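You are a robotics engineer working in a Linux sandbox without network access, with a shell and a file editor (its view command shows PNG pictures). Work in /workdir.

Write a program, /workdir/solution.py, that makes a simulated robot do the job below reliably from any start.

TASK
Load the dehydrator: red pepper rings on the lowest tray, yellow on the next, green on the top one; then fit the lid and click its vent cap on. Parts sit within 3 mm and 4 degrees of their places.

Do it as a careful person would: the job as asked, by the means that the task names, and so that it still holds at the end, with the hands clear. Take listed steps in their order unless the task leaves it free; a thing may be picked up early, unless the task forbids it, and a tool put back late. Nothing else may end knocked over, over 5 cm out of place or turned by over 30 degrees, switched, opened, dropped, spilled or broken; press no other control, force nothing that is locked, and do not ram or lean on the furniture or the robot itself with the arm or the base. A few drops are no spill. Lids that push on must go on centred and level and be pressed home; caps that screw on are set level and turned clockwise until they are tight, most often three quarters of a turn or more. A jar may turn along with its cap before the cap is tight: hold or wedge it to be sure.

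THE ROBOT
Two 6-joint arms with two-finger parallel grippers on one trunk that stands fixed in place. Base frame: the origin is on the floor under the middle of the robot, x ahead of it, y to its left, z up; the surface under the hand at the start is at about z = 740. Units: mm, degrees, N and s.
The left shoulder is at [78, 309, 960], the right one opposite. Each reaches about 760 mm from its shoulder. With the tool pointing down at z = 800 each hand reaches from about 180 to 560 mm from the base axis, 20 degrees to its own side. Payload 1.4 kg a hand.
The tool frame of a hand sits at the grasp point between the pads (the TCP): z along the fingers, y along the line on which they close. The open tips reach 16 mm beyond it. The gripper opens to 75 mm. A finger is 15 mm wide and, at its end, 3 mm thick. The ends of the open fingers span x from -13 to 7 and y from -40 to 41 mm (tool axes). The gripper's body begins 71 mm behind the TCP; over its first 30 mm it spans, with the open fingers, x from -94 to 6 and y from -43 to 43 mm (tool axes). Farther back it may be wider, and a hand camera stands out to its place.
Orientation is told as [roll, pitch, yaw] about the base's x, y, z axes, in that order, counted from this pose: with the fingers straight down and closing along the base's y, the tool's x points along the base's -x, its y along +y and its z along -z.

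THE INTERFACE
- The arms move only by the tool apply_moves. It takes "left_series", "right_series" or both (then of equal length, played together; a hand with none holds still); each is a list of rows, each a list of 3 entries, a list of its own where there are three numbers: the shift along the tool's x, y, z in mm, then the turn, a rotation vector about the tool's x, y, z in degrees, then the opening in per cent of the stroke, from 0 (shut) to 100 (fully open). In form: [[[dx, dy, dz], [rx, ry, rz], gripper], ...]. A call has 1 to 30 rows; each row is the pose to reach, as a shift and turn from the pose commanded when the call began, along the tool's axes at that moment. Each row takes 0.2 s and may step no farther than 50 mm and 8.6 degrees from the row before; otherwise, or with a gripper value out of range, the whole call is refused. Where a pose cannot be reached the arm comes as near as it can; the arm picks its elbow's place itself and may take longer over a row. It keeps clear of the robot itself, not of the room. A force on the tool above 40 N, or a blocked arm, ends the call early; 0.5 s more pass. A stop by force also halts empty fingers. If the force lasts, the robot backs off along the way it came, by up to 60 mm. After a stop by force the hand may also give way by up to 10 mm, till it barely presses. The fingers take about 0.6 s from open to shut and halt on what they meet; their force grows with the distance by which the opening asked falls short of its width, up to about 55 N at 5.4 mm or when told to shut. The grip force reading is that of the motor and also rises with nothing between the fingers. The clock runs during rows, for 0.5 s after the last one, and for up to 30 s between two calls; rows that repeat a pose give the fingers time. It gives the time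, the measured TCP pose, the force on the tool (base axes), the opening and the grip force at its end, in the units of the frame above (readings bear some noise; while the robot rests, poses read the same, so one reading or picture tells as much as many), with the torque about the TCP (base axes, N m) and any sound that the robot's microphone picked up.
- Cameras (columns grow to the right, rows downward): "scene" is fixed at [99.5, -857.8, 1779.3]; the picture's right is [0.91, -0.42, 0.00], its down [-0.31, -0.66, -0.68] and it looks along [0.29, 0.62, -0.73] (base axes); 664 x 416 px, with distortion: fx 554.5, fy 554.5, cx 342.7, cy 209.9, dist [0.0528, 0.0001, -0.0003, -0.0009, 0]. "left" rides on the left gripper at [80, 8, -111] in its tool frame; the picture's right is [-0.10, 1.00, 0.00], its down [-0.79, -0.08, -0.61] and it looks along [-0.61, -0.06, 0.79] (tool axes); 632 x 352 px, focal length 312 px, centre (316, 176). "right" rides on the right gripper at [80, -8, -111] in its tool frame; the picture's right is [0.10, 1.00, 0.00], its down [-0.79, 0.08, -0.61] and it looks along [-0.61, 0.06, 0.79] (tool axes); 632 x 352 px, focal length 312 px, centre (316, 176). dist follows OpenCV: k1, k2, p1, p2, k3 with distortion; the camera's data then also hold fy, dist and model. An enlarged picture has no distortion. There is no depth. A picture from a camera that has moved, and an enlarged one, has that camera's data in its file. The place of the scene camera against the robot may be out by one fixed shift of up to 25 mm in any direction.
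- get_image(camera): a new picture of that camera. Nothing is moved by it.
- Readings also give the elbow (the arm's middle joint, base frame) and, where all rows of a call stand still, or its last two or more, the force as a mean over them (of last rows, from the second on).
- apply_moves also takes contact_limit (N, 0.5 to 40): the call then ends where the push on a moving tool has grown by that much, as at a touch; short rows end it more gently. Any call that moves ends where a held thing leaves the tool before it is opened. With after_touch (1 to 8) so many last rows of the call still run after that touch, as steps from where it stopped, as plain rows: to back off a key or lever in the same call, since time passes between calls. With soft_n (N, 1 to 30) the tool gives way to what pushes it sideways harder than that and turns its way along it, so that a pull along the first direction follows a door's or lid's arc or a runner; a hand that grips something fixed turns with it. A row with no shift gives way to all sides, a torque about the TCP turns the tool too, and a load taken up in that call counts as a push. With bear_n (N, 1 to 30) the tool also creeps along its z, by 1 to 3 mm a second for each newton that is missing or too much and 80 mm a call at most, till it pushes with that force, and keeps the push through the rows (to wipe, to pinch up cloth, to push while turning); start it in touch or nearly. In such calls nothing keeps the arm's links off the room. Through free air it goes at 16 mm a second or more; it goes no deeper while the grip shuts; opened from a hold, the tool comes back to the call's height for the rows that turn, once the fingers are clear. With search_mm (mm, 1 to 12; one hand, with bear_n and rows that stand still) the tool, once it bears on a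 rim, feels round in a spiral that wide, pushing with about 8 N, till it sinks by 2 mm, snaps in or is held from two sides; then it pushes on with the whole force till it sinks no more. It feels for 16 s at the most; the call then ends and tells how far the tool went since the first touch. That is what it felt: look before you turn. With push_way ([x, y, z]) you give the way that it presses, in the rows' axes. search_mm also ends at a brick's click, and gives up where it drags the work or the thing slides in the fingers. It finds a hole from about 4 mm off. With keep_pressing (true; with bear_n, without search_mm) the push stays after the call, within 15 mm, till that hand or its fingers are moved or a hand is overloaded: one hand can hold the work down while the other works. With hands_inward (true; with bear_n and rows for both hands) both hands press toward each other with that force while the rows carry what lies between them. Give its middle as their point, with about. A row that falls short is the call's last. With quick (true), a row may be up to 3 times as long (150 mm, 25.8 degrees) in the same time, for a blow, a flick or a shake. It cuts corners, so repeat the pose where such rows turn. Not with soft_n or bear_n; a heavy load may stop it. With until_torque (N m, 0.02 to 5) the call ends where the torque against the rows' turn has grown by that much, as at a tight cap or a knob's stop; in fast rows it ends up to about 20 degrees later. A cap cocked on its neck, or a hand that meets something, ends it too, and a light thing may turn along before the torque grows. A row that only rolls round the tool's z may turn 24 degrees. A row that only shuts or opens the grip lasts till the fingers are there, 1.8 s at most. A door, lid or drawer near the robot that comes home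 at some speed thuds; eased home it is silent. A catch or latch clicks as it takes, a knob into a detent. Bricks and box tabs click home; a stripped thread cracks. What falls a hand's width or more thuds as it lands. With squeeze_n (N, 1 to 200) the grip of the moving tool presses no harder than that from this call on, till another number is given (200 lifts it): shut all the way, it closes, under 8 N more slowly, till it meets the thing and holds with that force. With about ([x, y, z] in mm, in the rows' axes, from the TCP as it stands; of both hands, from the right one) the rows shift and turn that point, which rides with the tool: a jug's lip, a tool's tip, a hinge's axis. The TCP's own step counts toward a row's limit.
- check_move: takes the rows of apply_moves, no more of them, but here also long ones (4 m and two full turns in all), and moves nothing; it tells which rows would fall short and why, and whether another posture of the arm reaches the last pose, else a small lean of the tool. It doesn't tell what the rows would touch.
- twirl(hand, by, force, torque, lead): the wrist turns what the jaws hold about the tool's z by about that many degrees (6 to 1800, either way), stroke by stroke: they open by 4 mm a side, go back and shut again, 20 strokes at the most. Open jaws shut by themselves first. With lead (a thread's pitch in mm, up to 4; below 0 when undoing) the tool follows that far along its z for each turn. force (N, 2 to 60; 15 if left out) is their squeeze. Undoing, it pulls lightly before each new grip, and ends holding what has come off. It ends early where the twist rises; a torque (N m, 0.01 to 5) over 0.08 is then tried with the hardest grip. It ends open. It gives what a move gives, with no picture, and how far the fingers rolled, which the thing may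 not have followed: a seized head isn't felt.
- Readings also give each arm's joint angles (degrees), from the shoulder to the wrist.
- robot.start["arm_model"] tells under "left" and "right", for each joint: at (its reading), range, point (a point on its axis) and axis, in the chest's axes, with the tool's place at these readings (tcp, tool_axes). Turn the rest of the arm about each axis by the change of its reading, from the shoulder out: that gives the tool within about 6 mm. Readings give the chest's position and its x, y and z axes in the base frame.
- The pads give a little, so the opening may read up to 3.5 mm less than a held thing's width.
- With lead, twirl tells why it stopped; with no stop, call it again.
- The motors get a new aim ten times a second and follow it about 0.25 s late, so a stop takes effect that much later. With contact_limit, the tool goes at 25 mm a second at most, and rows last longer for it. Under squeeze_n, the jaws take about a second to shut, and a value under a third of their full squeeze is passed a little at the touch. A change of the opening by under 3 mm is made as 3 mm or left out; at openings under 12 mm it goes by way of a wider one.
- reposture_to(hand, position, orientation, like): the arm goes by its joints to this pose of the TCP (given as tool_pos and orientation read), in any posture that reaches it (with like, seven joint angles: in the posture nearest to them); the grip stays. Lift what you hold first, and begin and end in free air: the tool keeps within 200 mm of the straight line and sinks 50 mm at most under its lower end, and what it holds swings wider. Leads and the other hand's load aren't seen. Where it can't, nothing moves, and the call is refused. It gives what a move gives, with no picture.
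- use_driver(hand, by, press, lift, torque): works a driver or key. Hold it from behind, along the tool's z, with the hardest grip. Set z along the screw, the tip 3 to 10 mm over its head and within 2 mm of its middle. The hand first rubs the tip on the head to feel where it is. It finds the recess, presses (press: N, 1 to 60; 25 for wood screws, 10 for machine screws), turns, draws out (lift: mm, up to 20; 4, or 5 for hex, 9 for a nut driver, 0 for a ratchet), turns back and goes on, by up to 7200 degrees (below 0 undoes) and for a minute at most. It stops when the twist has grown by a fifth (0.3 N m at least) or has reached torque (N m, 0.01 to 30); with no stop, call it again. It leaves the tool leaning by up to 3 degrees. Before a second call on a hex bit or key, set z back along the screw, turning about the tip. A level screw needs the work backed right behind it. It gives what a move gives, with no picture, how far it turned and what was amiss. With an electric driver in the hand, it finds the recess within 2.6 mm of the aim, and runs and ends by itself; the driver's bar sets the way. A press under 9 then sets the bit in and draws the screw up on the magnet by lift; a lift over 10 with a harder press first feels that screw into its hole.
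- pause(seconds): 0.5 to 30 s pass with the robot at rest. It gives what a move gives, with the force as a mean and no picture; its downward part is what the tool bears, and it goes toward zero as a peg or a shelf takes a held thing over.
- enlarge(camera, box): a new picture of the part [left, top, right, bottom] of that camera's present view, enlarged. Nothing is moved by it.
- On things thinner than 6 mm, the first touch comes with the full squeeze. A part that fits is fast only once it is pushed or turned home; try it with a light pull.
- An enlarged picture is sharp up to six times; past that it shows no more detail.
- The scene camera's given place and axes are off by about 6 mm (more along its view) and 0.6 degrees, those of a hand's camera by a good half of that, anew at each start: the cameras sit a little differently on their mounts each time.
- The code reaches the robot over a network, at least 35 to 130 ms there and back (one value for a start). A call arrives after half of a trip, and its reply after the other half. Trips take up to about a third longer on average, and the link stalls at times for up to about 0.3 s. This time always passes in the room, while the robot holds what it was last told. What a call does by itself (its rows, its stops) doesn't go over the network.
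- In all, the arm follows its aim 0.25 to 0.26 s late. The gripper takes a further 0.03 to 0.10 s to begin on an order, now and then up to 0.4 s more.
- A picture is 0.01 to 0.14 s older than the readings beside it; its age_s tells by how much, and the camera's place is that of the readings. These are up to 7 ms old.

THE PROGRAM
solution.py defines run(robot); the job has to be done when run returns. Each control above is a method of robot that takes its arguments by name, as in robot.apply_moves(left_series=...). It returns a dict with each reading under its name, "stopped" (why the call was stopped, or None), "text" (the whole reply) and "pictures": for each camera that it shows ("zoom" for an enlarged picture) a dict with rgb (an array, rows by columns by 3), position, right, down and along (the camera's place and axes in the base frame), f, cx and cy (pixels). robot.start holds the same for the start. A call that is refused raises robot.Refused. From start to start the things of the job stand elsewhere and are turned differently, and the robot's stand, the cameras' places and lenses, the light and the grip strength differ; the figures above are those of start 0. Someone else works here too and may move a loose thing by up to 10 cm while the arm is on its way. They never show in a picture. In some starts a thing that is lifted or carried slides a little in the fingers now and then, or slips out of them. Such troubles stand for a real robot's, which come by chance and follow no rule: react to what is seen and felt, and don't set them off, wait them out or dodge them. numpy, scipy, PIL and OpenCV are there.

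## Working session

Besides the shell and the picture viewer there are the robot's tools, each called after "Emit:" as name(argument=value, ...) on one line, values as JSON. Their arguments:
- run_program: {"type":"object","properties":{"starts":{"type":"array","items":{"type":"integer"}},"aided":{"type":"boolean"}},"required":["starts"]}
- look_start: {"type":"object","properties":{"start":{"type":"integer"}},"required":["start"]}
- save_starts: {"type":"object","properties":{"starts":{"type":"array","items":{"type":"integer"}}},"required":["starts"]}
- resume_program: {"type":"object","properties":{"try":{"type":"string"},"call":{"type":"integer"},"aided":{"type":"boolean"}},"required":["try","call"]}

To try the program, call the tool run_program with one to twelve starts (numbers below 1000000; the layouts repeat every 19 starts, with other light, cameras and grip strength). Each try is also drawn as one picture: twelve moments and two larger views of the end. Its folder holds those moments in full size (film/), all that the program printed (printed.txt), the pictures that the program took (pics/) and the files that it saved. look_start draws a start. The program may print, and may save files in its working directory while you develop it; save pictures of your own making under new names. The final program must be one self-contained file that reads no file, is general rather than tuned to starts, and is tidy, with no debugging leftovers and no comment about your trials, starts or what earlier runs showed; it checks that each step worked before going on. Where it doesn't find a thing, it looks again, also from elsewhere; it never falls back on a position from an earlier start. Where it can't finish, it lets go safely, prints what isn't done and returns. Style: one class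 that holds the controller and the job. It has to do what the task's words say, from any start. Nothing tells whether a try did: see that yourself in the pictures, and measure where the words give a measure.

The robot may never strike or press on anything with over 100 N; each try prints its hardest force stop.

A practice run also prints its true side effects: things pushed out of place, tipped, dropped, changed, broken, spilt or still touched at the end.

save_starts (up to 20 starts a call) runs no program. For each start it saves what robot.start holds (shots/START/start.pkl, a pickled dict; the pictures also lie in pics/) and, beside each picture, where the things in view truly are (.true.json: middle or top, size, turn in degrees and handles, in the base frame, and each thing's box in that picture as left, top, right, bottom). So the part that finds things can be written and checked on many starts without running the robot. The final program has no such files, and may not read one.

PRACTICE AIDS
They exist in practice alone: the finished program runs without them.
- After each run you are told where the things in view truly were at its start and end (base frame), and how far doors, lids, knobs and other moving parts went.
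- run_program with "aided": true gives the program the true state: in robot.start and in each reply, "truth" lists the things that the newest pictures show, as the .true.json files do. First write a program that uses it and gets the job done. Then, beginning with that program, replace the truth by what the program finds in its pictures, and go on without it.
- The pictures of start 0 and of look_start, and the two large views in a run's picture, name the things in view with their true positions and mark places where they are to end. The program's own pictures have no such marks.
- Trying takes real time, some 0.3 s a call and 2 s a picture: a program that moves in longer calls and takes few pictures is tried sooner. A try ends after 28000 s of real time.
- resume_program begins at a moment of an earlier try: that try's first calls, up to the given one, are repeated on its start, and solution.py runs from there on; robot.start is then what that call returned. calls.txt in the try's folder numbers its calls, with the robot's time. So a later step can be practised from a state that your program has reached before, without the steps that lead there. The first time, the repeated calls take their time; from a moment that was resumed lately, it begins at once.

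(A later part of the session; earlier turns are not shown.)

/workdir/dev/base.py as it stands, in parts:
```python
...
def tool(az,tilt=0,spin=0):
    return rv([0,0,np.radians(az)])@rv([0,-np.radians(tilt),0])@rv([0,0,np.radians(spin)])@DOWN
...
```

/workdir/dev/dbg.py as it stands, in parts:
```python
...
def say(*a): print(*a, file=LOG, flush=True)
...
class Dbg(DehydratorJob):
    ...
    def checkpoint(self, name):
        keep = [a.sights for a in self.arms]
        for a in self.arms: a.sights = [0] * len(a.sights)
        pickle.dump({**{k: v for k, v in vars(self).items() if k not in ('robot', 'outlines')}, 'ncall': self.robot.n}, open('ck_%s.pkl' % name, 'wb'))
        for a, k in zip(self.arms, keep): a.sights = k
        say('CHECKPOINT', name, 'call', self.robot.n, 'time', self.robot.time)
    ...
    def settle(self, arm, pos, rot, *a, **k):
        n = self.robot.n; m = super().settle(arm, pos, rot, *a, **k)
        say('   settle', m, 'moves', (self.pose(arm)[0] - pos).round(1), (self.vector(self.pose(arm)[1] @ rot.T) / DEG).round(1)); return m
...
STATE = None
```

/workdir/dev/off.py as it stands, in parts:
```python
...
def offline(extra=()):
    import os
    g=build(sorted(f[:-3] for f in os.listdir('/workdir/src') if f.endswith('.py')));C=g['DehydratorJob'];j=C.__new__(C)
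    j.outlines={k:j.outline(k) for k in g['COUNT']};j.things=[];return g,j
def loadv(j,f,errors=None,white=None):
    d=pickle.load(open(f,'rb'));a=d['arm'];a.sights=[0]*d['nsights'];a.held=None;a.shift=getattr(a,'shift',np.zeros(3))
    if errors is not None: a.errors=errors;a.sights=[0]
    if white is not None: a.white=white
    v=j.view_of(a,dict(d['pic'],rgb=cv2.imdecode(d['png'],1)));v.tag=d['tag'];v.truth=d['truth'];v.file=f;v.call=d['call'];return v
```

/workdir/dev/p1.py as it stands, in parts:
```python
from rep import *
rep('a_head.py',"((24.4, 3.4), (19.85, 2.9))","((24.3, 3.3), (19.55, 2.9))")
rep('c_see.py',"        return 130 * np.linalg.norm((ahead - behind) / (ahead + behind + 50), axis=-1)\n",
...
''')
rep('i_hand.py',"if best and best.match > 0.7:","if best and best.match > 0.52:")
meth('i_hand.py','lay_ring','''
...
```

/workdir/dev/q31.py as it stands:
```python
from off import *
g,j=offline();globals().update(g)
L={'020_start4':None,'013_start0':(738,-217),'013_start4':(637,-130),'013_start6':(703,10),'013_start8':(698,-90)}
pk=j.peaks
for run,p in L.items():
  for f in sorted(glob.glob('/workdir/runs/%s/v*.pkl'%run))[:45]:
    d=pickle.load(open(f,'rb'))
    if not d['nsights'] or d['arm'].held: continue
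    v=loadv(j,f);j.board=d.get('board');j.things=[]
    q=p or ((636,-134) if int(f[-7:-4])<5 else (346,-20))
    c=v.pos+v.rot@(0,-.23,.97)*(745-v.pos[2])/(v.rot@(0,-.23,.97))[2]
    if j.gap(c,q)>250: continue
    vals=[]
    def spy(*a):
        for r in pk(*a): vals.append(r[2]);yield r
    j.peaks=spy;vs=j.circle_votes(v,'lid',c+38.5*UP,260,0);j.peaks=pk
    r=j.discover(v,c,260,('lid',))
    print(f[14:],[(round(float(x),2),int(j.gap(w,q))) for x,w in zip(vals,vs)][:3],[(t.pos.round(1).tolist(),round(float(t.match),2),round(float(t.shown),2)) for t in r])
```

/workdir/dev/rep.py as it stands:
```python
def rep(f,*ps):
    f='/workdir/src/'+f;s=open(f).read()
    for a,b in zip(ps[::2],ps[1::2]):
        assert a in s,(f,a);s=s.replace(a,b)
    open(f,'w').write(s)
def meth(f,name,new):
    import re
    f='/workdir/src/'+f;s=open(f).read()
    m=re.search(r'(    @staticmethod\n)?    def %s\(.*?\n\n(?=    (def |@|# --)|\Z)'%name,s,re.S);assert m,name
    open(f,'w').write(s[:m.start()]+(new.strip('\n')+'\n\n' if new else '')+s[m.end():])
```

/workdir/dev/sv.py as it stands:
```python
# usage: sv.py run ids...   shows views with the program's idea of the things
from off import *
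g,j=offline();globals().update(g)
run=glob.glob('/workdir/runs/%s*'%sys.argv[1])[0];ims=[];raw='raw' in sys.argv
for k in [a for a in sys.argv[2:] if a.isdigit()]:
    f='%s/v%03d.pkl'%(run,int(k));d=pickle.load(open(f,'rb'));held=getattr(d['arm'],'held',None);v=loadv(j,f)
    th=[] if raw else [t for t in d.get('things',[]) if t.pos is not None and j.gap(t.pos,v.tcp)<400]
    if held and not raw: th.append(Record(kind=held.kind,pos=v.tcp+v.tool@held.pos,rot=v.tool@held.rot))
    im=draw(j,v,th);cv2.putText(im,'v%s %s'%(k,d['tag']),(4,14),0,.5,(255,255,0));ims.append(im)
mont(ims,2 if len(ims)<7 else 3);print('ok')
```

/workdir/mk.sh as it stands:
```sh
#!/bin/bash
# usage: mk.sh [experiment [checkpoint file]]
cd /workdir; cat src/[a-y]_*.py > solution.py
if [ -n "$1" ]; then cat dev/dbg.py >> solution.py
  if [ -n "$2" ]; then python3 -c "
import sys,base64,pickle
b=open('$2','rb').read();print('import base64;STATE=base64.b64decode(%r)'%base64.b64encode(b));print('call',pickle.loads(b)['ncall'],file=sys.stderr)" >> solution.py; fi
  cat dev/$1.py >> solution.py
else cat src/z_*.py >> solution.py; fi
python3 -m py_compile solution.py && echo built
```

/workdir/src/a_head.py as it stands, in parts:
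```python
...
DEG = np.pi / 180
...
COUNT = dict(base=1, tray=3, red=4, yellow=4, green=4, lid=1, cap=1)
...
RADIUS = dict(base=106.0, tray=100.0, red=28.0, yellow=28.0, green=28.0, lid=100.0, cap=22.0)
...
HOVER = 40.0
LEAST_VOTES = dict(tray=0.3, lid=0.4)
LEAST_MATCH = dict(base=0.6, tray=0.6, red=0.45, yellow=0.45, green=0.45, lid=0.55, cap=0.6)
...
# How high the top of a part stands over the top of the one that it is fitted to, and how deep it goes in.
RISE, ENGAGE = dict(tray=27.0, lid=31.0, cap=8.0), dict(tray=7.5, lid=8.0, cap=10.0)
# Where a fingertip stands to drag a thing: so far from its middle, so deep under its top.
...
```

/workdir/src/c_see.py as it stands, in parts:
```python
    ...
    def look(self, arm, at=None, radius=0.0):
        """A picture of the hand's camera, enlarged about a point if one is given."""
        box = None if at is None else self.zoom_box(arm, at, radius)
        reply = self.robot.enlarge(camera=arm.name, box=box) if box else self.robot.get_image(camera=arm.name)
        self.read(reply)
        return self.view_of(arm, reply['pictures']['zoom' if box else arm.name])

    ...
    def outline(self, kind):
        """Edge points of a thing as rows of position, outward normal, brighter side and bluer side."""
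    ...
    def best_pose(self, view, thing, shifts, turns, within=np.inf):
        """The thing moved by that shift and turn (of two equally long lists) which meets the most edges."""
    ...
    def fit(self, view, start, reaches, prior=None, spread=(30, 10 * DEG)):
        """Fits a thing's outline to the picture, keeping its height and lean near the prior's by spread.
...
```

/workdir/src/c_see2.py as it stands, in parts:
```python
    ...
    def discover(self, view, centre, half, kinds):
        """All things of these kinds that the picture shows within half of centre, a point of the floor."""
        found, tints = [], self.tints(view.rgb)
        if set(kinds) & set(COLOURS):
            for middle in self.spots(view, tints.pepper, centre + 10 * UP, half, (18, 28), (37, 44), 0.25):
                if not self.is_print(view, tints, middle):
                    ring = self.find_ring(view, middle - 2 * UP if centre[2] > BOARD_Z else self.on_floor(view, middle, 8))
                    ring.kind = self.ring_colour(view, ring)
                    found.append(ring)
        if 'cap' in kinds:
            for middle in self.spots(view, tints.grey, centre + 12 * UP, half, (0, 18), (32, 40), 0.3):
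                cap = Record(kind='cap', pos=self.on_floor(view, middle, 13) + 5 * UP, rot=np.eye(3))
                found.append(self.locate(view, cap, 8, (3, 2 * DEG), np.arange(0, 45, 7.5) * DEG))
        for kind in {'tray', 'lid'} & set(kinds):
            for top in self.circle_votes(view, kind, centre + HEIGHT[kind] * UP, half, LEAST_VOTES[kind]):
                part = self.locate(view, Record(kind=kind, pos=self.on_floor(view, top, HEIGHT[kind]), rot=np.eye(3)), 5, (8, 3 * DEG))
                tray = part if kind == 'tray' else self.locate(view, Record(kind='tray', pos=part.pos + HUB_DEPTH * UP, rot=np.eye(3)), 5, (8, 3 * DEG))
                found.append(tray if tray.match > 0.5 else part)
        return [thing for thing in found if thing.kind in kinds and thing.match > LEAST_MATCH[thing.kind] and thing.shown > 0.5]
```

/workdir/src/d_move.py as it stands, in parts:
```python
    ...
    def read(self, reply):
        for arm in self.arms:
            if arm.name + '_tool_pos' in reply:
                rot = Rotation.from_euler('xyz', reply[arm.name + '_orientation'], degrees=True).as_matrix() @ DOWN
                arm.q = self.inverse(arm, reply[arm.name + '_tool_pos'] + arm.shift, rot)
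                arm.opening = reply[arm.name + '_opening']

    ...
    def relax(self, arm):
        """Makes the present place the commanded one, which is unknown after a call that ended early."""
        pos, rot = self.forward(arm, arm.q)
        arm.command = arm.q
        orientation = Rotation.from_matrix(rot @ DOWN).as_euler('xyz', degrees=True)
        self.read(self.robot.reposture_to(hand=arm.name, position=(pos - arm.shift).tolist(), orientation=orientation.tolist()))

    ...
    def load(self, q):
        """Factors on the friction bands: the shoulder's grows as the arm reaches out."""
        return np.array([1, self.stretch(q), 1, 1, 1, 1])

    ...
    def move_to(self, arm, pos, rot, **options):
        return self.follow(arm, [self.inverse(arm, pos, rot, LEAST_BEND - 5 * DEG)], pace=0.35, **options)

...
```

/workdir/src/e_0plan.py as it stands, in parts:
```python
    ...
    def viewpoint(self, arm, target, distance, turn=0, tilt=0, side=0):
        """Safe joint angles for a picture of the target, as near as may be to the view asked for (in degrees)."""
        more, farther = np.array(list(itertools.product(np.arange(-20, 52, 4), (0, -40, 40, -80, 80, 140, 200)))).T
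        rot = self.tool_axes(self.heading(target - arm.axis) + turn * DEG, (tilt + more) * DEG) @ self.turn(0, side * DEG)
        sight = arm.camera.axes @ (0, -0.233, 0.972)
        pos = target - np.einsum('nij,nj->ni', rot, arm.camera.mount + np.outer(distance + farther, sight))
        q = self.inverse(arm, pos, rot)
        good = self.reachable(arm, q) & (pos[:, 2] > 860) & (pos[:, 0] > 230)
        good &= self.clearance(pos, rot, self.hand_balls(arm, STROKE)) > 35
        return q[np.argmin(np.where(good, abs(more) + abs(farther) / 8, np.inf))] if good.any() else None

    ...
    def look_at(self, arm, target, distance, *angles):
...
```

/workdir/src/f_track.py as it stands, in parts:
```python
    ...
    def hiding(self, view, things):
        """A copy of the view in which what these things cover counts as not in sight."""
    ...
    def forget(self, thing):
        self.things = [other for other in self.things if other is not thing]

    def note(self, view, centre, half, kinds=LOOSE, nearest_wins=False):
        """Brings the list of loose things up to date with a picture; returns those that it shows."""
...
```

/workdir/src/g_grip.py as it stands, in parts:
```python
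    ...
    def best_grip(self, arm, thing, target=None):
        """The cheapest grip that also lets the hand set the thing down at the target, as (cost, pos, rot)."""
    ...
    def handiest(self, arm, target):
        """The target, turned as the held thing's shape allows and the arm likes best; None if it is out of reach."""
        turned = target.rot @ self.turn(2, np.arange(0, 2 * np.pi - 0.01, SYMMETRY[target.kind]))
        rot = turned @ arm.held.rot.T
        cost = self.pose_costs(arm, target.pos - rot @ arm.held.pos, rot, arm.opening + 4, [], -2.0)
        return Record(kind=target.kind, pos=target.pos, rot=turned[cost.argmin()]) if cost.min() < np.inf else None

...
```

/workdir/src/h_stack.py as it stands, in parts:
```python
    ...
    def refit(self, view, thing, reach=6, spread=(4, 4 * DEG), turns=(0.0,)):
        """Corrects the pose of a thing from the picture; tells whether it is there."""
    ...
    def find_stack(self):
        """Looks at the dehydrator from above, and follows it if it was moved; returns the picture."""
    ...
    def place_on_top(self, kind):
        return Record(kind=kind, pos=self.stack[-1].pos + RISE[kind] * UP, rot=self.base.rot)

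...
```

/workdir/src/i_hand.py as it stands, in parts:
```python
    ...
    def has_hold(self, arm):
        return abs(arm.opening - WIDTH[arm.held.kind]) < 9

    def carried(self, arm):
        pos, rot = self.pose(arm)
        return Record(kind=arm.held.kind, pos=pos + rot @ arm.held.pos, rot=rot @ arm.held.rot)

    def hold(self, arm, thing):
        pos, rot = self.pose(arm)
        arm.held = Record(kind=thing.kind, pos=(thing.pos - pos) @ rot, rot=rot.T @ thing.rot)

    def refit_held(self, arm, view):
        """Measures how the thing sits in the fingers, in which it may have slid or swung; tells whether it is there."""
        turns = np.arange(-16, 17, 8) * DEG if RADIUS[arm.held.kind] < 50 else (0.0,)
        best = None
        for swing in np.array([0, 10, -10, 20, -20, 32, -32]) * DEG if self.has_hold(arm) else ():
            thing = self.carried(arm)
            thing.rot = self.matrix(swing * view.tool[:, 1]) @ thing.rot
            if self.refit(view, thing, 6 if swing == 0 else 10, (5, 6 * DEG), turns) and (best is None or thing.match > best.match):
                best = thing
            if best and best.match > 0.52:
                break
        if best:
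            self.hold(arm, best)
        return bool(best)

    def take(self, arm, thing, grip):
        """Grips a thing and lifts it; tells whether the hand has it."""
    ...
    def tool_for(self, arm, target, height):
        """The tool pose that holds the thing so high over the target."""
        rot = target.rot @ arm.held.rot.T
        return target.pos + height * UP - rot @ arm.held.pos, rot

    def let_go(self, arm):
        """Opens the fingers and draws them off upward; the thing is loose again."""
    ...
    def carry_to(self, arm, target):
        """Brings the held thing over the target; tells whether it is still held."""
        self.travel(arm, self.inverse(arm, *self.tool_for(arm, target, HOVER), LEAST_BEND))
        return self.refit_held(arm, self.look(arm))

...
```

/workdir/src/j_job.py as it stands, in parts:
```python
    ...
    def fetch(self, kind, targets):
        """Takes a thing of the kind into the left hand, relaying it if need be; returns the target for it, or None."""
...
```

```bash
cd /workdir/dev && python3 - <<'E'
from rep import *
rep('a_head.py',"LEAST_VOTES = dict(tray=0.3, lid=0.4)","LEAST_VOTES = dict(tray=0.3, lid=0.18)")
rep('c_see2.py',"HEIGHT[kind]), rot=np.eye(3)), 5, (8, 3 * DEG))","HEIGHT[kind]), rot=np.eye(3)), 12, (8, 3 * DEG))")
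meth('i_hand.py','refit_held','''
    def refit_held(self, arm, view):
        """Measures how the thing sits in the fingers, in which it may have slid or swung; tells whether it is there."""
        if not self.has_hold(arm):
            return False
        thing, small = self.carried(arm), RADIUS[arm.held.kind] < 50
        turns = np.arange(-16, 17, 8) * DEG if small else (0.0,)
        fits = [thing] if self.refit(view, thing, 6, (5, 6 * DEG), turns) else []
        if not fits or thing.match < 0.58:
            slides = np.array(list(itertools.product(np.arange(-10, 11, 1.5), [0], np.arange(-3, 12, 1.5), range(-36, 37, 6 if small else 2))))
            slid = self.best_pose(view, self.carried(arm), slides[:, :3] @ view.tool.T, np.outer(slides[:, 3] * DEG, view.tool[:, 1]))
            fits += [slid] if self.refit(view, slid, 3, (5, 6 * DEG), turns) else []
        if fits:
            self.hold(arm, max(fits, key=lambda fit: fit.match))
        return bool(fits)
''')
E
cat > q32.py <<'E'
from off import *
g,j=offline();globals().update(g)
for k in (14,21,22,31,32,33,41,42,43):
    f='/workdir/runs/021_start4/v%03d.pkl'%k;d=pickle.load(open(f,'rb'));h=d['arm'].held;v=loadv(j,f);a=v.arm;a.held=h;t0=time.time()
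    ok=j.refit_held(a,v);r=j.carried(a)
    print(k,ok,r.pos.round(1),'lean',(r.rot[:2,2]/DEG).round(1),a.held.pos,round(j.fit(v,r,(1,)).match,2),round(time.time()-t0,2))
E
python3 q32.py; python3 q31.py | cut -c1-20,60-
```

```text
14 True [ 636.7 -130.7  807.1] lean [2.2 1.3] [-5.45  0.28  7.66] 0.58 0.53
21 True [347.1 -16.4 824.1] lean [ 1.2 -0.3] [-0.08 -0.5   1.82] 0.76 0.02
22 True [459.4 265.  952.2] lean [0.7 0.1] [-1.68 -0.44  1.53] 0.74 0.02
31 True [458.8 264.3 952.2] lean [0.4 0.1] [-3.22 -0.05  0.71] 0.66 0.02
32 True [454.4 262.5 915.8] lean [4.  0.6] [-4.38 -0.23  1.05] 0.66 0.36
33 True [346.2 -14.7 820.6] lean [ 4.1 -3.2] [-3.05 -0.51  1.19] 0.78 0.36
41 True [459.8 263.2 950. ] lean [0.3 0.2] [-4.08  0.05 -0.35] 0.66 0.02
42 True [451.2 262.9 918.5] lean [1.3 0.3] [-4.63 -0.22 -0.07] 0.68 0.02
43 True [456.8 263.8 913.3] lean [ 0.1 -0. ] [-4.42 -0.02 -0.18] 0.72 0.02
020_start4/v002.pkl ([638.0, -133.3, 774.2], 0.91, 0.92)]
020_start4/v003.pkl []
020_start4/v004.pkl []
020_start4/v007.pkl ([346.4, -21.6, 788.3], 0.9, 0.92)]
020_start4/v008.pkl ([346.8, -22.6, 786.5], 0.77, 0.95)]
020_start4/v012.pkl [345.3, -17.7, 782.7], 0.76, 0.79)]
020_start4/v013.pkl ([346.8, -12.1, 784.6], 0.81, 0.87)]
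020_start4/v024.pkl 
020_start4/v025.pkl ([348.6, -15.1, 785.9], 0.64, 0.79)]
013_start0/v019.pkl ([741.0, -212.5, 776.6], 0.77, 0.93)]
013_start0/v022.pkl ([742.7, -218.7, 778.9], 0.76, 0.77)]
013_start0/v036.pkl ]
013_start0/v042.pkl ([741.3, -217.4, 775.9], 0.71, 0.87)]
013_start4/v019.pkl ([634.6, -128.5, 772.0], 0.84, 0.98)]
013_start4/v020.pkl ]
013_start4/v022.pkl ([640.9, -132.5, 775.4], 0.87, 0.79)]
013_start4/v023.pkl ([640.5, -126.1, 776.5], 0.9, 0.87)]
013_start6/v022.pkl [706.3, 11.5, 775.1], 0.92, 0.95)]
013_start6/v023.pkl 
013_start6/v037.pkl ([708.0, 13.2, 776.7], 0.91, 0.8)]
013_start6/v038.pkl [([706.5, 12.3, 773.7], 0.86, 0.96)]
013_start8/v019.pkl [697.6, -86.2, 776.0], 0.77, 0.87)]
013_start8/v022.pkl [703.3, -91.4, 775.7], 0.78, 0.86)]
013_start8/v023.pkl [700.5, -85.6, 779.9], 0.78, 0.57)]
```

```bash
cd /workdir && python3 - <<'E'
import sys;sys.path.insert(0,'dev')
from rep import *
rep('a_head.py',"lid=31.0, cap=8.0), dict(tray=7.5, lid=8.0, cap=10.0)","lid=31.0, cap=3.0), dict(tray=7.5, lid=8.0, cap=15.0)")
E
cat > dev/x10.py <<'E'
class X(Dbg):
    def st(s,name):
        a=s.left;r=s.robot.last
        say(name,s.robot.n,'F',r.get('left_wrist_force'),'T',r.get('left_ft_torque'),'tool',s.pose(a)[0].round(1),'open',a.opening)
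    def main(s):
        global ALLTEXT
        a=s.left
        s.find_stack()
        target=s.handiest(a,s.fetch('cap',[s.place_on_top('cap')]))
        s.carry_to(a,target)
        for h in (24,19,19):
            s.refit_held(a,s.look(a,s.carried(a).pos,30))
            pose=s.tool_for(a,target,h)
            if h>20: s.move_to(a,*pose)
            else: s.settle(a,*pose,(1.5,1.5,.4,40,40,30),a.held.pos)
            top=Record(**vars(s.stack[-1]));s.refit(s.hiding(s.look(a),[s.carried(a)]),top)
            s.st('hover')
        s.checkpoint('caphover')
        for h in (12,8,4,0):
            s.move_to(a,*s.tool_for(a,target,h),learning=0);s.st('down%d'%h)
            s.refit_held(a,s.look(a,s.carried(a).pos,30))
        ALLTEXT=True
        for n in (8,16,24,30):
            r=s.robot.apply_moves(left_series=[[[0,0,0],[0,0,0],0]]*10,bear_n=n);s.read(r);s.st('bear%d'%n)
            s.refit_held(a,s.look(a,s.carried(a).pos,30))
        s.relax(a);s.let_go(a);s.look(a);s.find_stack()
def run(robot): X(robot,STATE).main()
E
./mk.sh x10 runs/021_start4/ck_lid.pkl
```

```text
builtcall 922
```

Emit:
resume_program(try="021_start4", call=922, aided=true)

```text
start 4: the program crashed; ended at 1864 s after 188 calls; force stops 0; side effects: none; picture: runs/022_start4/film.png
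truly, at the start (base frame, mm): dehydrator base middle [454.0, 262.0, 771.0], turned -95.0 degrees; drying tray middle [275.0, 519.0, 757.0], turned 5.0 degrees; red pepper ring middle [355.0, -89.0, 758.0], turned -171.0 degrees; red pepper ring middle [230.0, -15.0, 758.0], turned 24.0 degrees; red pepper ring middle [561.0, 88.0, 748.0], turned -54.0 degrees; red pepper ring middle [228.0, 71.0, 758.0], turned 54.0 degrees; drying tray middle [396.0, 772.0, 757.0], turned 94.0 degrees; yellow pepper ring middle [316.0, 71.0, 758.0], turned 83.0 degrees; yellow pepper ring middle [272.0, -189.0, 758.0], turned -46.0 degrees; yellow pepper ring middle [273.0, -94.0, 758.0], turned 81.0 degrees; yellow pepper ring middle [428.0, -129.0, 758.0], turned -77.0 degrees; drying tray middle [499.0, 500.0, 757.0], turned -1.0 degrees; green pepper ring middle [442.0, -19.0, 758.0], turned -151.0 degrees; green pepper ring middle [322.0, -290.0, 748.0], turned -13.0 degrees; green pepper ring middle [402.0, 73.0, 758.0], turned 79.0 degrees; green pepper ring middle [318.0, -12.0, 758.0], turned 66.0 degrees
truly, at the end (base frame, mm): dehydrator base middle [454.0, 262.0, 771.0], turned -95.0 degrees; drying tray middle [453.0, 263.0, 812.0], turned -54.0 degrees; drying tray middle [450.0, 263.0, 866.0], turned 37.0 degrees; yellow pepper ring middle [486.0, 222.0, 834.0], turned -4.0 degrees; yellow pepper ring middle [408.0, 227.0, 834.0], turned 175.0 degrees; yellow pepper ring middle [492.0, 298.0, 834.0], turned -4.0 degrees; drying tray middle [451.0, 263.0, 839.0], turned -24.0 degrees; green pepper ring middle [484.0, 223.0, 861.0], turned 175.0 degrees; green pepper ring middle [491.0, 300.0, 861.0], turned 85.0 degrees; green pepper ring middle [413.0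, 304.0, 861.0], turned 87.0 degrees; green pepper ring middle [409.0, 226.0, 861.0], turned 86.0 degrees; dehydrator lid middle [449.0, 263.0, 895.0], turned 149.0 degrees; vent cap middle [206.0, 191.0, 749.0], turned -162.0 degrees; large maple chopping board middle [317.0, -57.0, 745.0], turned -89.0 degrees
Traceback (most recent call last):
  File "solution.py", line 1518, in run
    def run(robot): X(robot,STATE).main()
                    ~~~~~~~~~~~~~~~~~~~^^
  File "solution.py", line 1500, in main
    target=s.handiest(a,s.fetch('cap',[s.place_on_top('cap')]))
                        ~~~~~~~^^^^^^^^^^^^^^^^^^^^^^^^^^^^^^^
  File "solution.py", line 1365, in fetch
    raise Trouble(f'no {NAMES[kind]} could be taken')
<run_path>.Trouble: no vent cap could be taken
```

```bash
cd /workdir && cut -c1-170 runs/022_start4/log.txt | head -50; python3 - <<'E'
import pickle,glob
last=None
for f in sorted(glob.glob('/workdir/runs/022*/v*.pkl')):
    d=pickle.load(open(f,'rb'));c=[t['centre'] for t in d['truth'] or [] if 'cap' in t['name']]
    if c and c!=last: print(f[-8:],d['tag'],d['call'],c);last=c
E
head -30 runs/022_start4/printed.txt | cut -c1-300
```

```text
   refit v1 lid [455.3 263.2 913.3] yaw 44.8 lean 0.6 d [ 0.3 -0.9 -1.5] m 0.82 s 0.80  | true [449.   263.   914.25] 149.0 0
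>inspect 924 left cap [273.6 248.7 760.3] yaw 16.0 lean 1.3
>rehearse 926 cost 0.7 tilt 0
   refit v3 lid [454.9 262.3 912.6] yaw 44.8 lean 0.1 d [-0.4 -0.9 -0.6] m 0.91 s 0.73  | true [449.   263.   914.25] 149.0 0
   refit v4 lid [455.5 262.5 912.7] yaw 44.8 lean 0.3 d [0.6 0.2 0. ] m 0.85 s 0.73  
>take 931 left cap [274.5 248.2 759.8] yaw 23.2 lean 0.7 cost 0.7 tilt 0
   refit v5 cap [274.3 248.1 760.7] yaw 21.7 lean 0.5 d [-0.2 -0.2  0.9] m 0.73 s 1.00  | true [268. 247. 758.] -162.0 0
   refit v6 cap [274.3 248.1 760.7] yaw 21.7 lean 0.5 d [ 5.3 -3.3 -0.2] m 0.49 s 1.00 FAIL | true [206. 191. 758.] -162.0 0
<take FAILED
>inspect 936 left cap [274.3 248.1 760.7] yaw 21.7 lean 0.5
<inspect FAILED
>inspect 940 left cap [213.4 191.  758.6] yaw 17.4 lean 1.4
<inspect FAILED
>inspect 974 left cap [211.9 195.9 760.1] yaw 17.8 lean 1.5
<inspect FAILED
>inspect 1008 left cap [212.1 195.8 760. ] yaw 16.4 lean 1.5
<inspect FAILED
>inspect 1042 left cap [212.  195.7 760.2] yaw 20.8 lean 1.2
<inspect FAILED
>inspect 1076 left cap [212.1 196.  760.3] yaw 21.0 lean 1.5
<inspect FAILED
>inspect 1110 left cap [212.2 196.1 760. ] yaw 17.7 lean 1.6
<inspect FAILED
v002.pkl inspect 926 [[268.0, 247.0, 749.0]]
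v006.pkl take 935 [[206.0, 191.0, 749.0]]
Traceback (most recent call last):
  File "solution.py", line 1518, in run
    def run(robot): X(robot,STATE).main()
                    ~~~~~~~~~~~~~~~~~~~^^
  File "solution.py", line 1500, in main
    target=s.handiest(a,s.fetch('cap',[s.place_on_top('cap')]))
                        ~~~~~~~^^^^^^^^^^^^^^^^^^^^^^^^^^^^^^^
  File "solution.py", line 1365, in fetch
    raise Trouble(f'no {NAMES[kind]} could be taken')
<run_path>.Trouble: no vent cap could be taken
```

View /workdir/runs/022_start4/film.png

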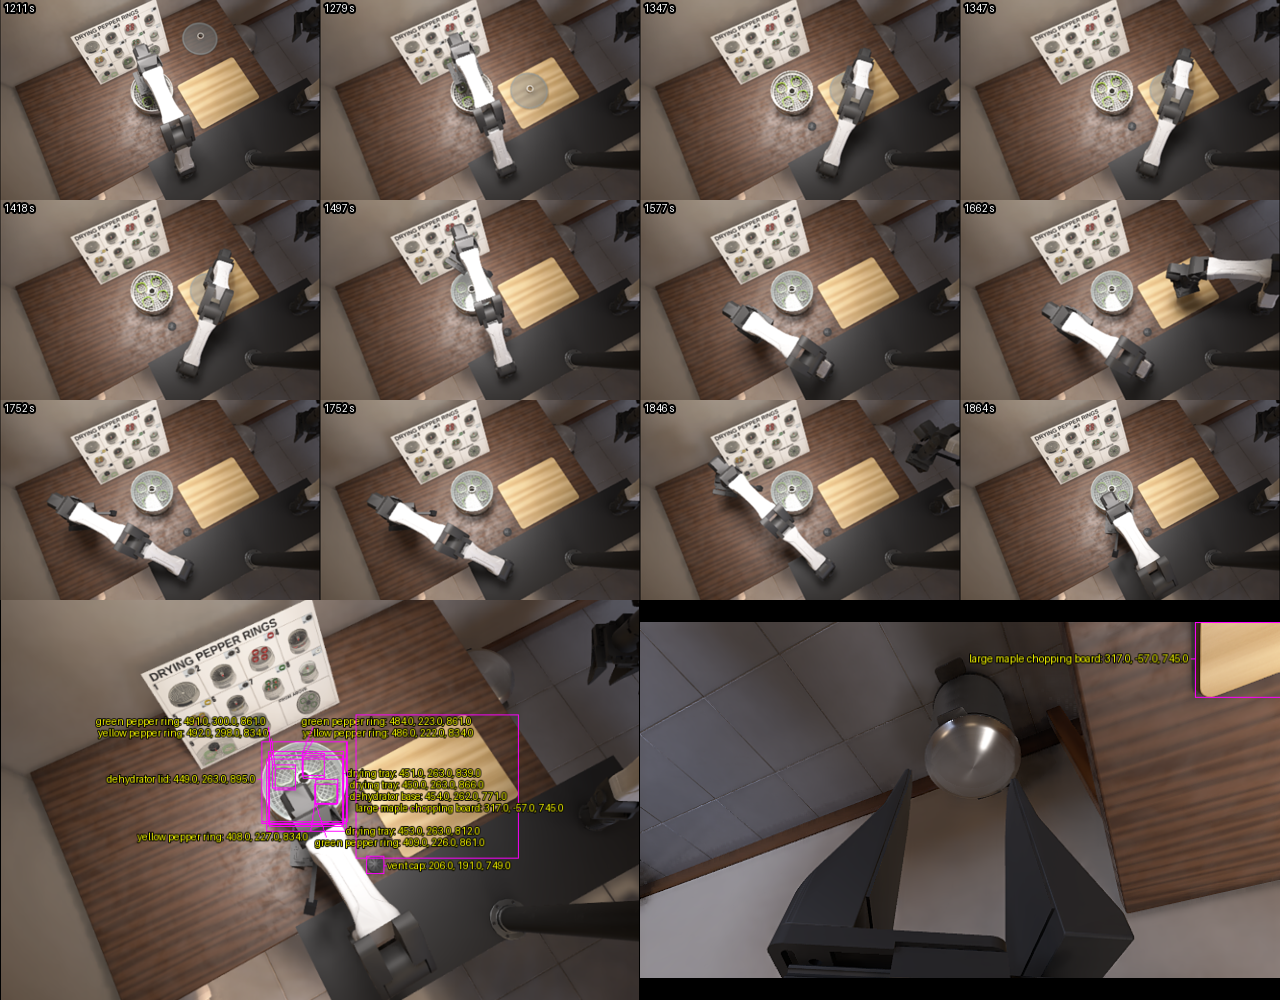

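```bash
cd /workdir/dev && cat > q33.py <<'E'
from off import *
g,j=offline();globals().update(g)
vars(j).update(pickle.load(open('/workdir/runs/021_start4/ck_lid.pkl','rb')));j.outlines={k:j.outline(k) for k in COUNT}
j.things=[t for t in j.things if t.placed]
for x in (190,210,230,260,300):
    row=''
    for y in range(-100,720,50):
        t=np.array([x,y,758.]);c=Record(kind='cap',pos=t,rot=np.eye(3))
        v=[j.viewpoint(j.left,t,d,tu) is not None for tu,d in ((0,194),(25,304))]
        cost=j.best_grip(j.left,c).cost
        row+=' %s%s%4.0f|'%('ab'[0] if v[0] else '.','b' if v[1] else '.',cost)
    print(x,row)
E
python3 q33.py; sed -i 's/(pos\[:, 0\] > 230)/(pos[:, 0] > 185)/; s/np.arange(-20, 52, 4)/np.arange(-32, 52, 4)/' ../src/e_0plan.py; python3 q33.py
```

```text
190  ..   2| ..   1| ..   1| ..   1| ..   1| ..   1| ..   1| ..   1| ..   1| ..   1| ..   1| ..   1| ..   1| ..   1| ..   1| ..   1| ..   2|
210  ..   1| ..   1| ..   1| ..   1| ..   1| ..   0| ..   0| ..   0| ..   0| ..   0| ..   0| ..   0| ..   1| ..   1| ..   1| ..   1| ..   1|
230  ..   0| ..   0| .b   0| ab   0| ab   0| ab   0| ab   0| ab   0| ab   0| ab   0| ab   0| ab   0| a.   0| a.   0| ..   0| ..   0| .b   0|
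260  ab   0| ab   0| ab   0| ab   0| ab   0| ab   0| ab   0| ab   1| ab   1| ab   0| ab   0| ab   0| ab   0| ab   0| ab   0| ab   0| ab   0|
300  ab   0| ab   0| ab   0| ab   0| ab   0| ab   0| ab   0| ab   2| ab   2| ab   0| ab   0| ab   0| ab   0| ab   0| ab   0| ab   0| ab   0|
190  ..   2| ..   1| .b   1| .b   1| ab   1| ab   1| ab   1| ab   1| ab   1| ab   1| ab   1| ab   1| .b   1| .b   1| .b   1| .b   1| .b   2|
210  ab   1| ab   1| ab   1| ab   1| ab   1| ab   0| ab   0| ab   0| ab   0| ab   0| ab   0| ab   0| ab   1| ab   1| ab   1| ab   1| ab   1|
230  ab   0| ab   0| ab   0| ab   0| ab   0| ab   0| ab   0| ab   0| ab   0| ab   0| ab   0| ab   0| ab   0| ab   0| ab   0| ab   0| ab   0|
260  ab   0| ab   0| ab   0| ab   0| ab   0| ab   0| ab   0| ab   1| ab   1| ab   0| ab   0| ab   0| ab   0| ab   0| ab   0| ab   0| ab   0|
300  ab   0| ab   0| ab   0| ab   0| ab   0| ab   0| ab   0| ab   2| ab   2| ab   0| ab   0| ab   0| ab   0| ab   0| ab   0| ab   0| ab   0|
```

```bash
cd /workdir && python3 - <<'E'
import sys;sys.path.insert(0,'dev')
from rep import *
meth('f_track.py','inspect','''
    def inspect(self, arm, thing):
        """Looks closely at a loose thing and its neighbours; forgets it if it is seen to be no longer there."""
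        missed = False
        for turn, distance in ((0, 150), (25, 260)):
            view = self.look_at(arm, thing.pos, distance + 2 * RADIUS[thing.kind], turn)
            if view and any(thing is other for other in self.note(view, thing.pos, 140)):
                return True
            missed |= bool(view)
        if missed:
            self.forget(thing)
        return not missed
''')
E
./mk.sh x10 runs/021_start4/ck_lid.pkl
```

```text
builtcall 922
```

Emit:
resume_program(try="021_start4", call=922, aided=true)

```text
start 4: the program ran to its end; ended at 1608 s after 90 calls; force stops 0; side effects: none; picture: runs/023_start4/film.png
truly, at the start (base frame, mm): dehydrator base middle [454.0, 262.0, 771.0], turned -95.0 degrees; drying tray middle [275.0, 519.0, 757.0], turned 5.0 degrees; red pepper ring middle [355.0, -89.0, 758.0], turned -171.0 degrees; red pepper ring middle [230.0, -15.0, 758.0], turned 24.0 degrees; red pepper ring middle [561.0, 88.0, 748.0], turned -54.0 degrees; red pepper ring middle [228.0, 71.0, 758.0], turned 54.0 degrees; drying tray middle [396.0, 772.0, 757.0], turned 94.0 degrees; yellow pepper ring middle [316.0, 71.0, 758.0], turned 83.0 degrees; yellow pepper ring middle [272.0, -189.0, 758.0], turned -46.0 degrees; yellow pepper ring middle [273.0, -94.0, 758.0], turned 81.0 degrees; yellow pepper ring middle [428.0, -129.0, 758.0], turned -77.0 degrees; drying tray middle [499.0, 500.0, 757.0], turned -1.0 degrees; green pepper ring middle [442.0, -19.0, 758.0], turned -151.0 degrees; green pepper ring middle [322.0, -290.0, 748.0], turned -13.0 degrees; green pepper ring middle [402.0, 73.0, 758.0], turned 79.0 degrees; green pepper ring middle [318.0, -12.0, 758.0], turned 66.0 degrees
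truly, at the end (base frame, mm): dehydrator base middle [454.0, 262.0, 771.0], turned -95.0 degrees; drying tray middle [453.0, 263.0, 812.0], turned -54.0 degrees; red pepper ring middle [488.0, 222.0, 807.0], turned -4.0 degrees; red pepper ring middle [417.0, 304.0, 807.0], turned 86.0 degrees; red pepper ring middle [495.0, 298.0, 807.0], turned -4.0 degrees; red pepper ring middle [411.0, 227.0, 807.0], turned 86.0 degrees; drying tray middle [450.0, 263.0, 866.0], turned 37.0 degrees; yellow pepper ring middle [414.0, 304.0, 834.0], turned 85.0 degrees; yellow pepper ring middle [486.0, 222.0, 834.0], turned -4.0 degrees; yellow pepper ring middle [408.0, 227.0, 834.0], turned 175.0 degrees; yellow pepper ring middle [492.0, 298.0, 834.0], turned -4.0 degrees; drying tray middle [451.0, 263.0, 839.0], turned -24.0 degrees; green pepper ring middle [484.0, 223.0, 861.0], turned 175.0 degrees; green pepper ring middle [491.0, 299.0, 861.0], turned 85.0 degrees; green pepper ring middle [413.0, 304.0, 861.0], turned 87.0 degrees; green pepper ring middle [409.0, 226.0, 861.0], turned 86.0 degrees
```

```bash
cd /workdir && cut -c1-260 runs/023_start4/log.txt | tail -n +8 | head -70
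```

```text
   refit v6 cap [281.2 247.8 761.7] yaw 20.6 lean 1.5 d [ 6.5 -0.3  2.3] m 0.54 s 0.97  | true [206. 192. 758.] -163.0 0
   settle 2 moves [-1.  -0.5  0.1] [ 0.3  0.5 -0. ]
   grip 939 0 -> 0.0 25.3
>set_aside 941 left
   grip 942 75.0 -> 75.1 0.1
<take FAILED
>inspect 944 left cap [212.2 191.3 759.1] yaw 17.4 lean 1.0
>rehearse 946 cost 0.9 tilt 5
   refit v10 lid [453.  262.3 912.6] yaw 44.8 lean 0.4 d [-2.3  0.1  0.1] m 0.90 s 0.72  | true [449.   263.   914.25] 149.0 0
   refit v11 lid [453.2 262.3 912.9] yaw 44.8 lean 0.1 d [ 0.2 -0.1  0.3] m 0.84 s 0.73  | true [449.   263.   914.25] 149.0 0
>take 951 left cap [211.  190.8 759.6] yaw 17.1 lean 1.0 cost 0.9 tilt 5
   refit v12 cap [210.3 188.4 760.3] yaw 17.7 lean 1.1 d [-0.8 -2.3  0.8] m 0.61 s 1.00  | true [206. 192. 758.] -163.0 0
   refit v13 cap [210.3 188.4 760.3] yaw 17.7 lean 1.1 d [ 1.6  1.  -0.5] m 0.33 s 1.00 FAIL | true [206. 192. 758.] -163.0 0
<take FAILED
>inspect 956 left cap [210.3 188.4 760.3] yaw 17.7 lean 1.1
>rehearse 958 cost 0.9 tilt 5
   refit v15 lid [452.9 262.8 912.5] yaw 44.8 lean 0.4 d [-0.3  0.5 -0.4] m 0.90 s 0.73  | true [449.   263.   914.25] 149.0 0
   refit v16 lid [453.2 262.7 912.9] yaw 44.8 lean 0.1 d [ 0.2 -0.1  0.5] m 0.81 s 0.73  | true [449.   263.   914.25] 149.0 0
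>take 963 left cap [211.9 189.4 758.1] yaw 17.0 lean 0.9 cost 0.9 tilt 5
   refit v17 cap [211.1 187.7 758.7] yaw 17.3 lean 1.7 d [-0.8 -1.6  0.6] m 0.78 s 1.00  | true [206. 192. 758.] -163.0 0
   refit v18 cap [213.3 189.1 757.2] yaw 17.9 lean 2.2 d [ 2.2  1.4 -1.5] m 0.55 s 1.00  | true [206. 192. 758.] -163.0 0
   settle 0 moves [-0.7  0.3 -0.4] [0.2 0.2 0.1]
   grip 969 0 -> 42.1 21.1
   refit v19 cap [211.2 190.1 797.9] yaw 19.1 lean 2.0 d [-1.7  0.7 -0.5] m 0.54 s 0.81  | true [206. 192. 799.] -163.0 1
   refit v19 cap [210.7 190.5 799.5] yaw 19.1 lean 0.8 d [ 0.5 -0.4 -2.3] m 0.52 s 0.81  | true [206. 192. 799.] -163.0 1
   refit v20 cap [453.1 264.3 957.2] yaw 124.1 lean 3.2 d [2.7 1.4 1.1] m 0.62 s 0.77  
   refit v21 cap [453.1 264.3 957.2] yaw 124.1 lean 3.2 d [-0.  -0.1  0.6] m 0.51 s 0.78 FAIL 
   refit v21 cap [453.2 265.5 958.5] yaw 124.2 lean 9.0 d [-0.5 -2.7  3.7] m 0.50 s 0.80 FAIL 
   refit v22 lid [457.7 265.1 913.4] yaw 44.8 lean 0.4 d [4.5 2.4 0.5] m 0.97 s 0.32  
hover 977 F None T None tool [450.9 263.4 943.4] open 42.1
   refit v23 cap [453.4 263.  942.2] yaw 138.9 lean 1.2 d [ 0.2 -0.3  0.2] m 0.54 s 0.81  
   refit v23 cap [453.2 265.3 937.2] yaw 130.5 lean 6.2 d [ 0.5 -0.3  0.6] m 0.31 s 0.81 FAIL 
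   settle 5 moves [ 0.  -0.4 -0.5] [ 0.2 -0.8  1.6]
   refit v24 lid [458.  265.1 913.4] yaw 44.8 lean 0.3 d [4.8 2.4 0.5] m 0.92 s 0.28  
hover 984 F None T None tool [450.8 263.  935.7] open 42.1
   refit v25 cap [453.3 262.3 934.4] yaw 132.1 lean 0.8 d [-0.5 -0.3  1.3] m 0.37 s 0.80 FAIL 
   refit v25 cap [454.2 268.2 926.4] yaw 128.7 lean 1.1 d [-0.  -2.8  3.6] m 0.64 s 0.84  
   settle 3 moves [ 0.1 -0.2  1.3] [-0.8 -0.1  0.8]
   refit v26 lid [457.5 265.6 913.5] yaw 44.8 lean 0.2 d [4.3 2.9 0.6] m 1.00 s 0.29  
hover 989 F None T None tool [450.1 257.3 945.6] open 42.1
CHECKPOINT caphover call 989 time 1576.5
down12 990 F [0.4, -0.3, 0.9] T [-0.03, -0.01, 0.02] tool [450.5 257.  938.2] open 42.1
   refit v27 cap [453.8 260.3 932.3] yaw 130.0 lean 1.5 d [ 0.  -1.8  3.5] m 0.72 s 0.82  
down8 992 F [-1.6, 0.0, 0.9] T [0.04, -0.04, 0.0] tool [450.3 257.6 934.5] open 42.1
   refit v28 cap [453.3 260.9 928.5] yaw 130.4 lean 0.9 d [-0.4 -0.3 -0.3] m 0.64 s 0.83  
down4 994 F [-0.1, -0.3, 4.1] T [0.07, 0.03, 0.01] tool [450.6 256.3 934.9] open 42.1
   refit v29 cap [453.6 259.6 928.7] yaw 130.7 lean 1.2 d [ 0.   0.1 -0.1] m 0.77 s 0.84  
down0 996 F [-0.2, 0.7, 5.2] T [0.1, 0.06, 0.02] tool [450.8 256.3 934.7] open 42.1
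   refit v30 cap [453.3 258.9 929.7] yaw 130.6 lean 1.5 d [-0.4 -0.7  1.1] m 0.73 s 0.83  
  !! TEXT 998 apply_moves []
bear8 998 F [2.6, 1.2, 9.7] T [0.14, 0.05, 0.01] tool [451.1 255.6 933.6] open 42.1
   refit v31 cap [453.8 257.4 929.1] yaw 130.6 lean 1.7 d [ 0.1 -0.8  0.5] m 0.79 s 0.82  
  !! TEXT 1000 apply_moves []
bear16 1000 F [0.0, 2.1, 14.1] T [0.21, -0.07, 0.05] tool [451.9 252.9 929.9] open 42.3
   refit v32 cap [454.2 252.1 928. ] yaw 130.7 lean 12.7 d [-0.5 -2.5  2.6] m 0.81 s 0.82  
  !! TEXT 1002 apply_moves []
bear24 1002 F [-2.0, 3.9, 21.9] T [0.15, 0.1, 0.08] tool [453.4 248.4 920.7] open 42.1
   refit v33 cap [455.7 247.5 918.9] yaw 130.9 lean 11.9 d [ 0.7 -0.6  3.1] m 0.20 s 0.80 FAIL 
   refit v33 cap [455.7 243.2 918. ] yaw 126.1 lean 47.6 d [-0.3 -1.4  4.7] m 0.79 s 0.80  
  !! TEXT 1004 apply_moves []
bear30 1004 F [-4.6, 4.9, 28.5] T [0.19, 0.09, 0.08] tool [451.6 244.9 916. ] open 41.9
   refit v34 cap [453.9 239.6 913.4] yaw 126.2 lean 46.4 d [1.3 5.1 3.6] m 0.22 s 0.74 FAIL 
   refit v34 cap [453.3 238.5 917.9] yaw 126.2 lean 49.2 d [-0.4 -1.2  1.5] m 0.54 s 0.80  
  !! TEXT 1007 apply_moves []
   grip 1007 53.9 -> 54.0 0.0
  !! TEXT 1008 apply_moves []
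  !! TEXT 1010 apply_moves []
  !! TEXT 1011 apply_moves []
   refit v36 lid [455.9 263.  913.4] yaw 44.8 lean 0.8 d [2.7 0.3 0.5] m 0.66 s 0.81  
```

```bash
cd /workdir/dev && python3 sv.py 023 12 13 19 21 22 23 27 31 35 raw && python3 -c "
from PIL import Image
i=Image.open('m1.png');i.resize((i.width*3//4,i.height*3//4)).save('m1.png')"
```

```text
ok
```

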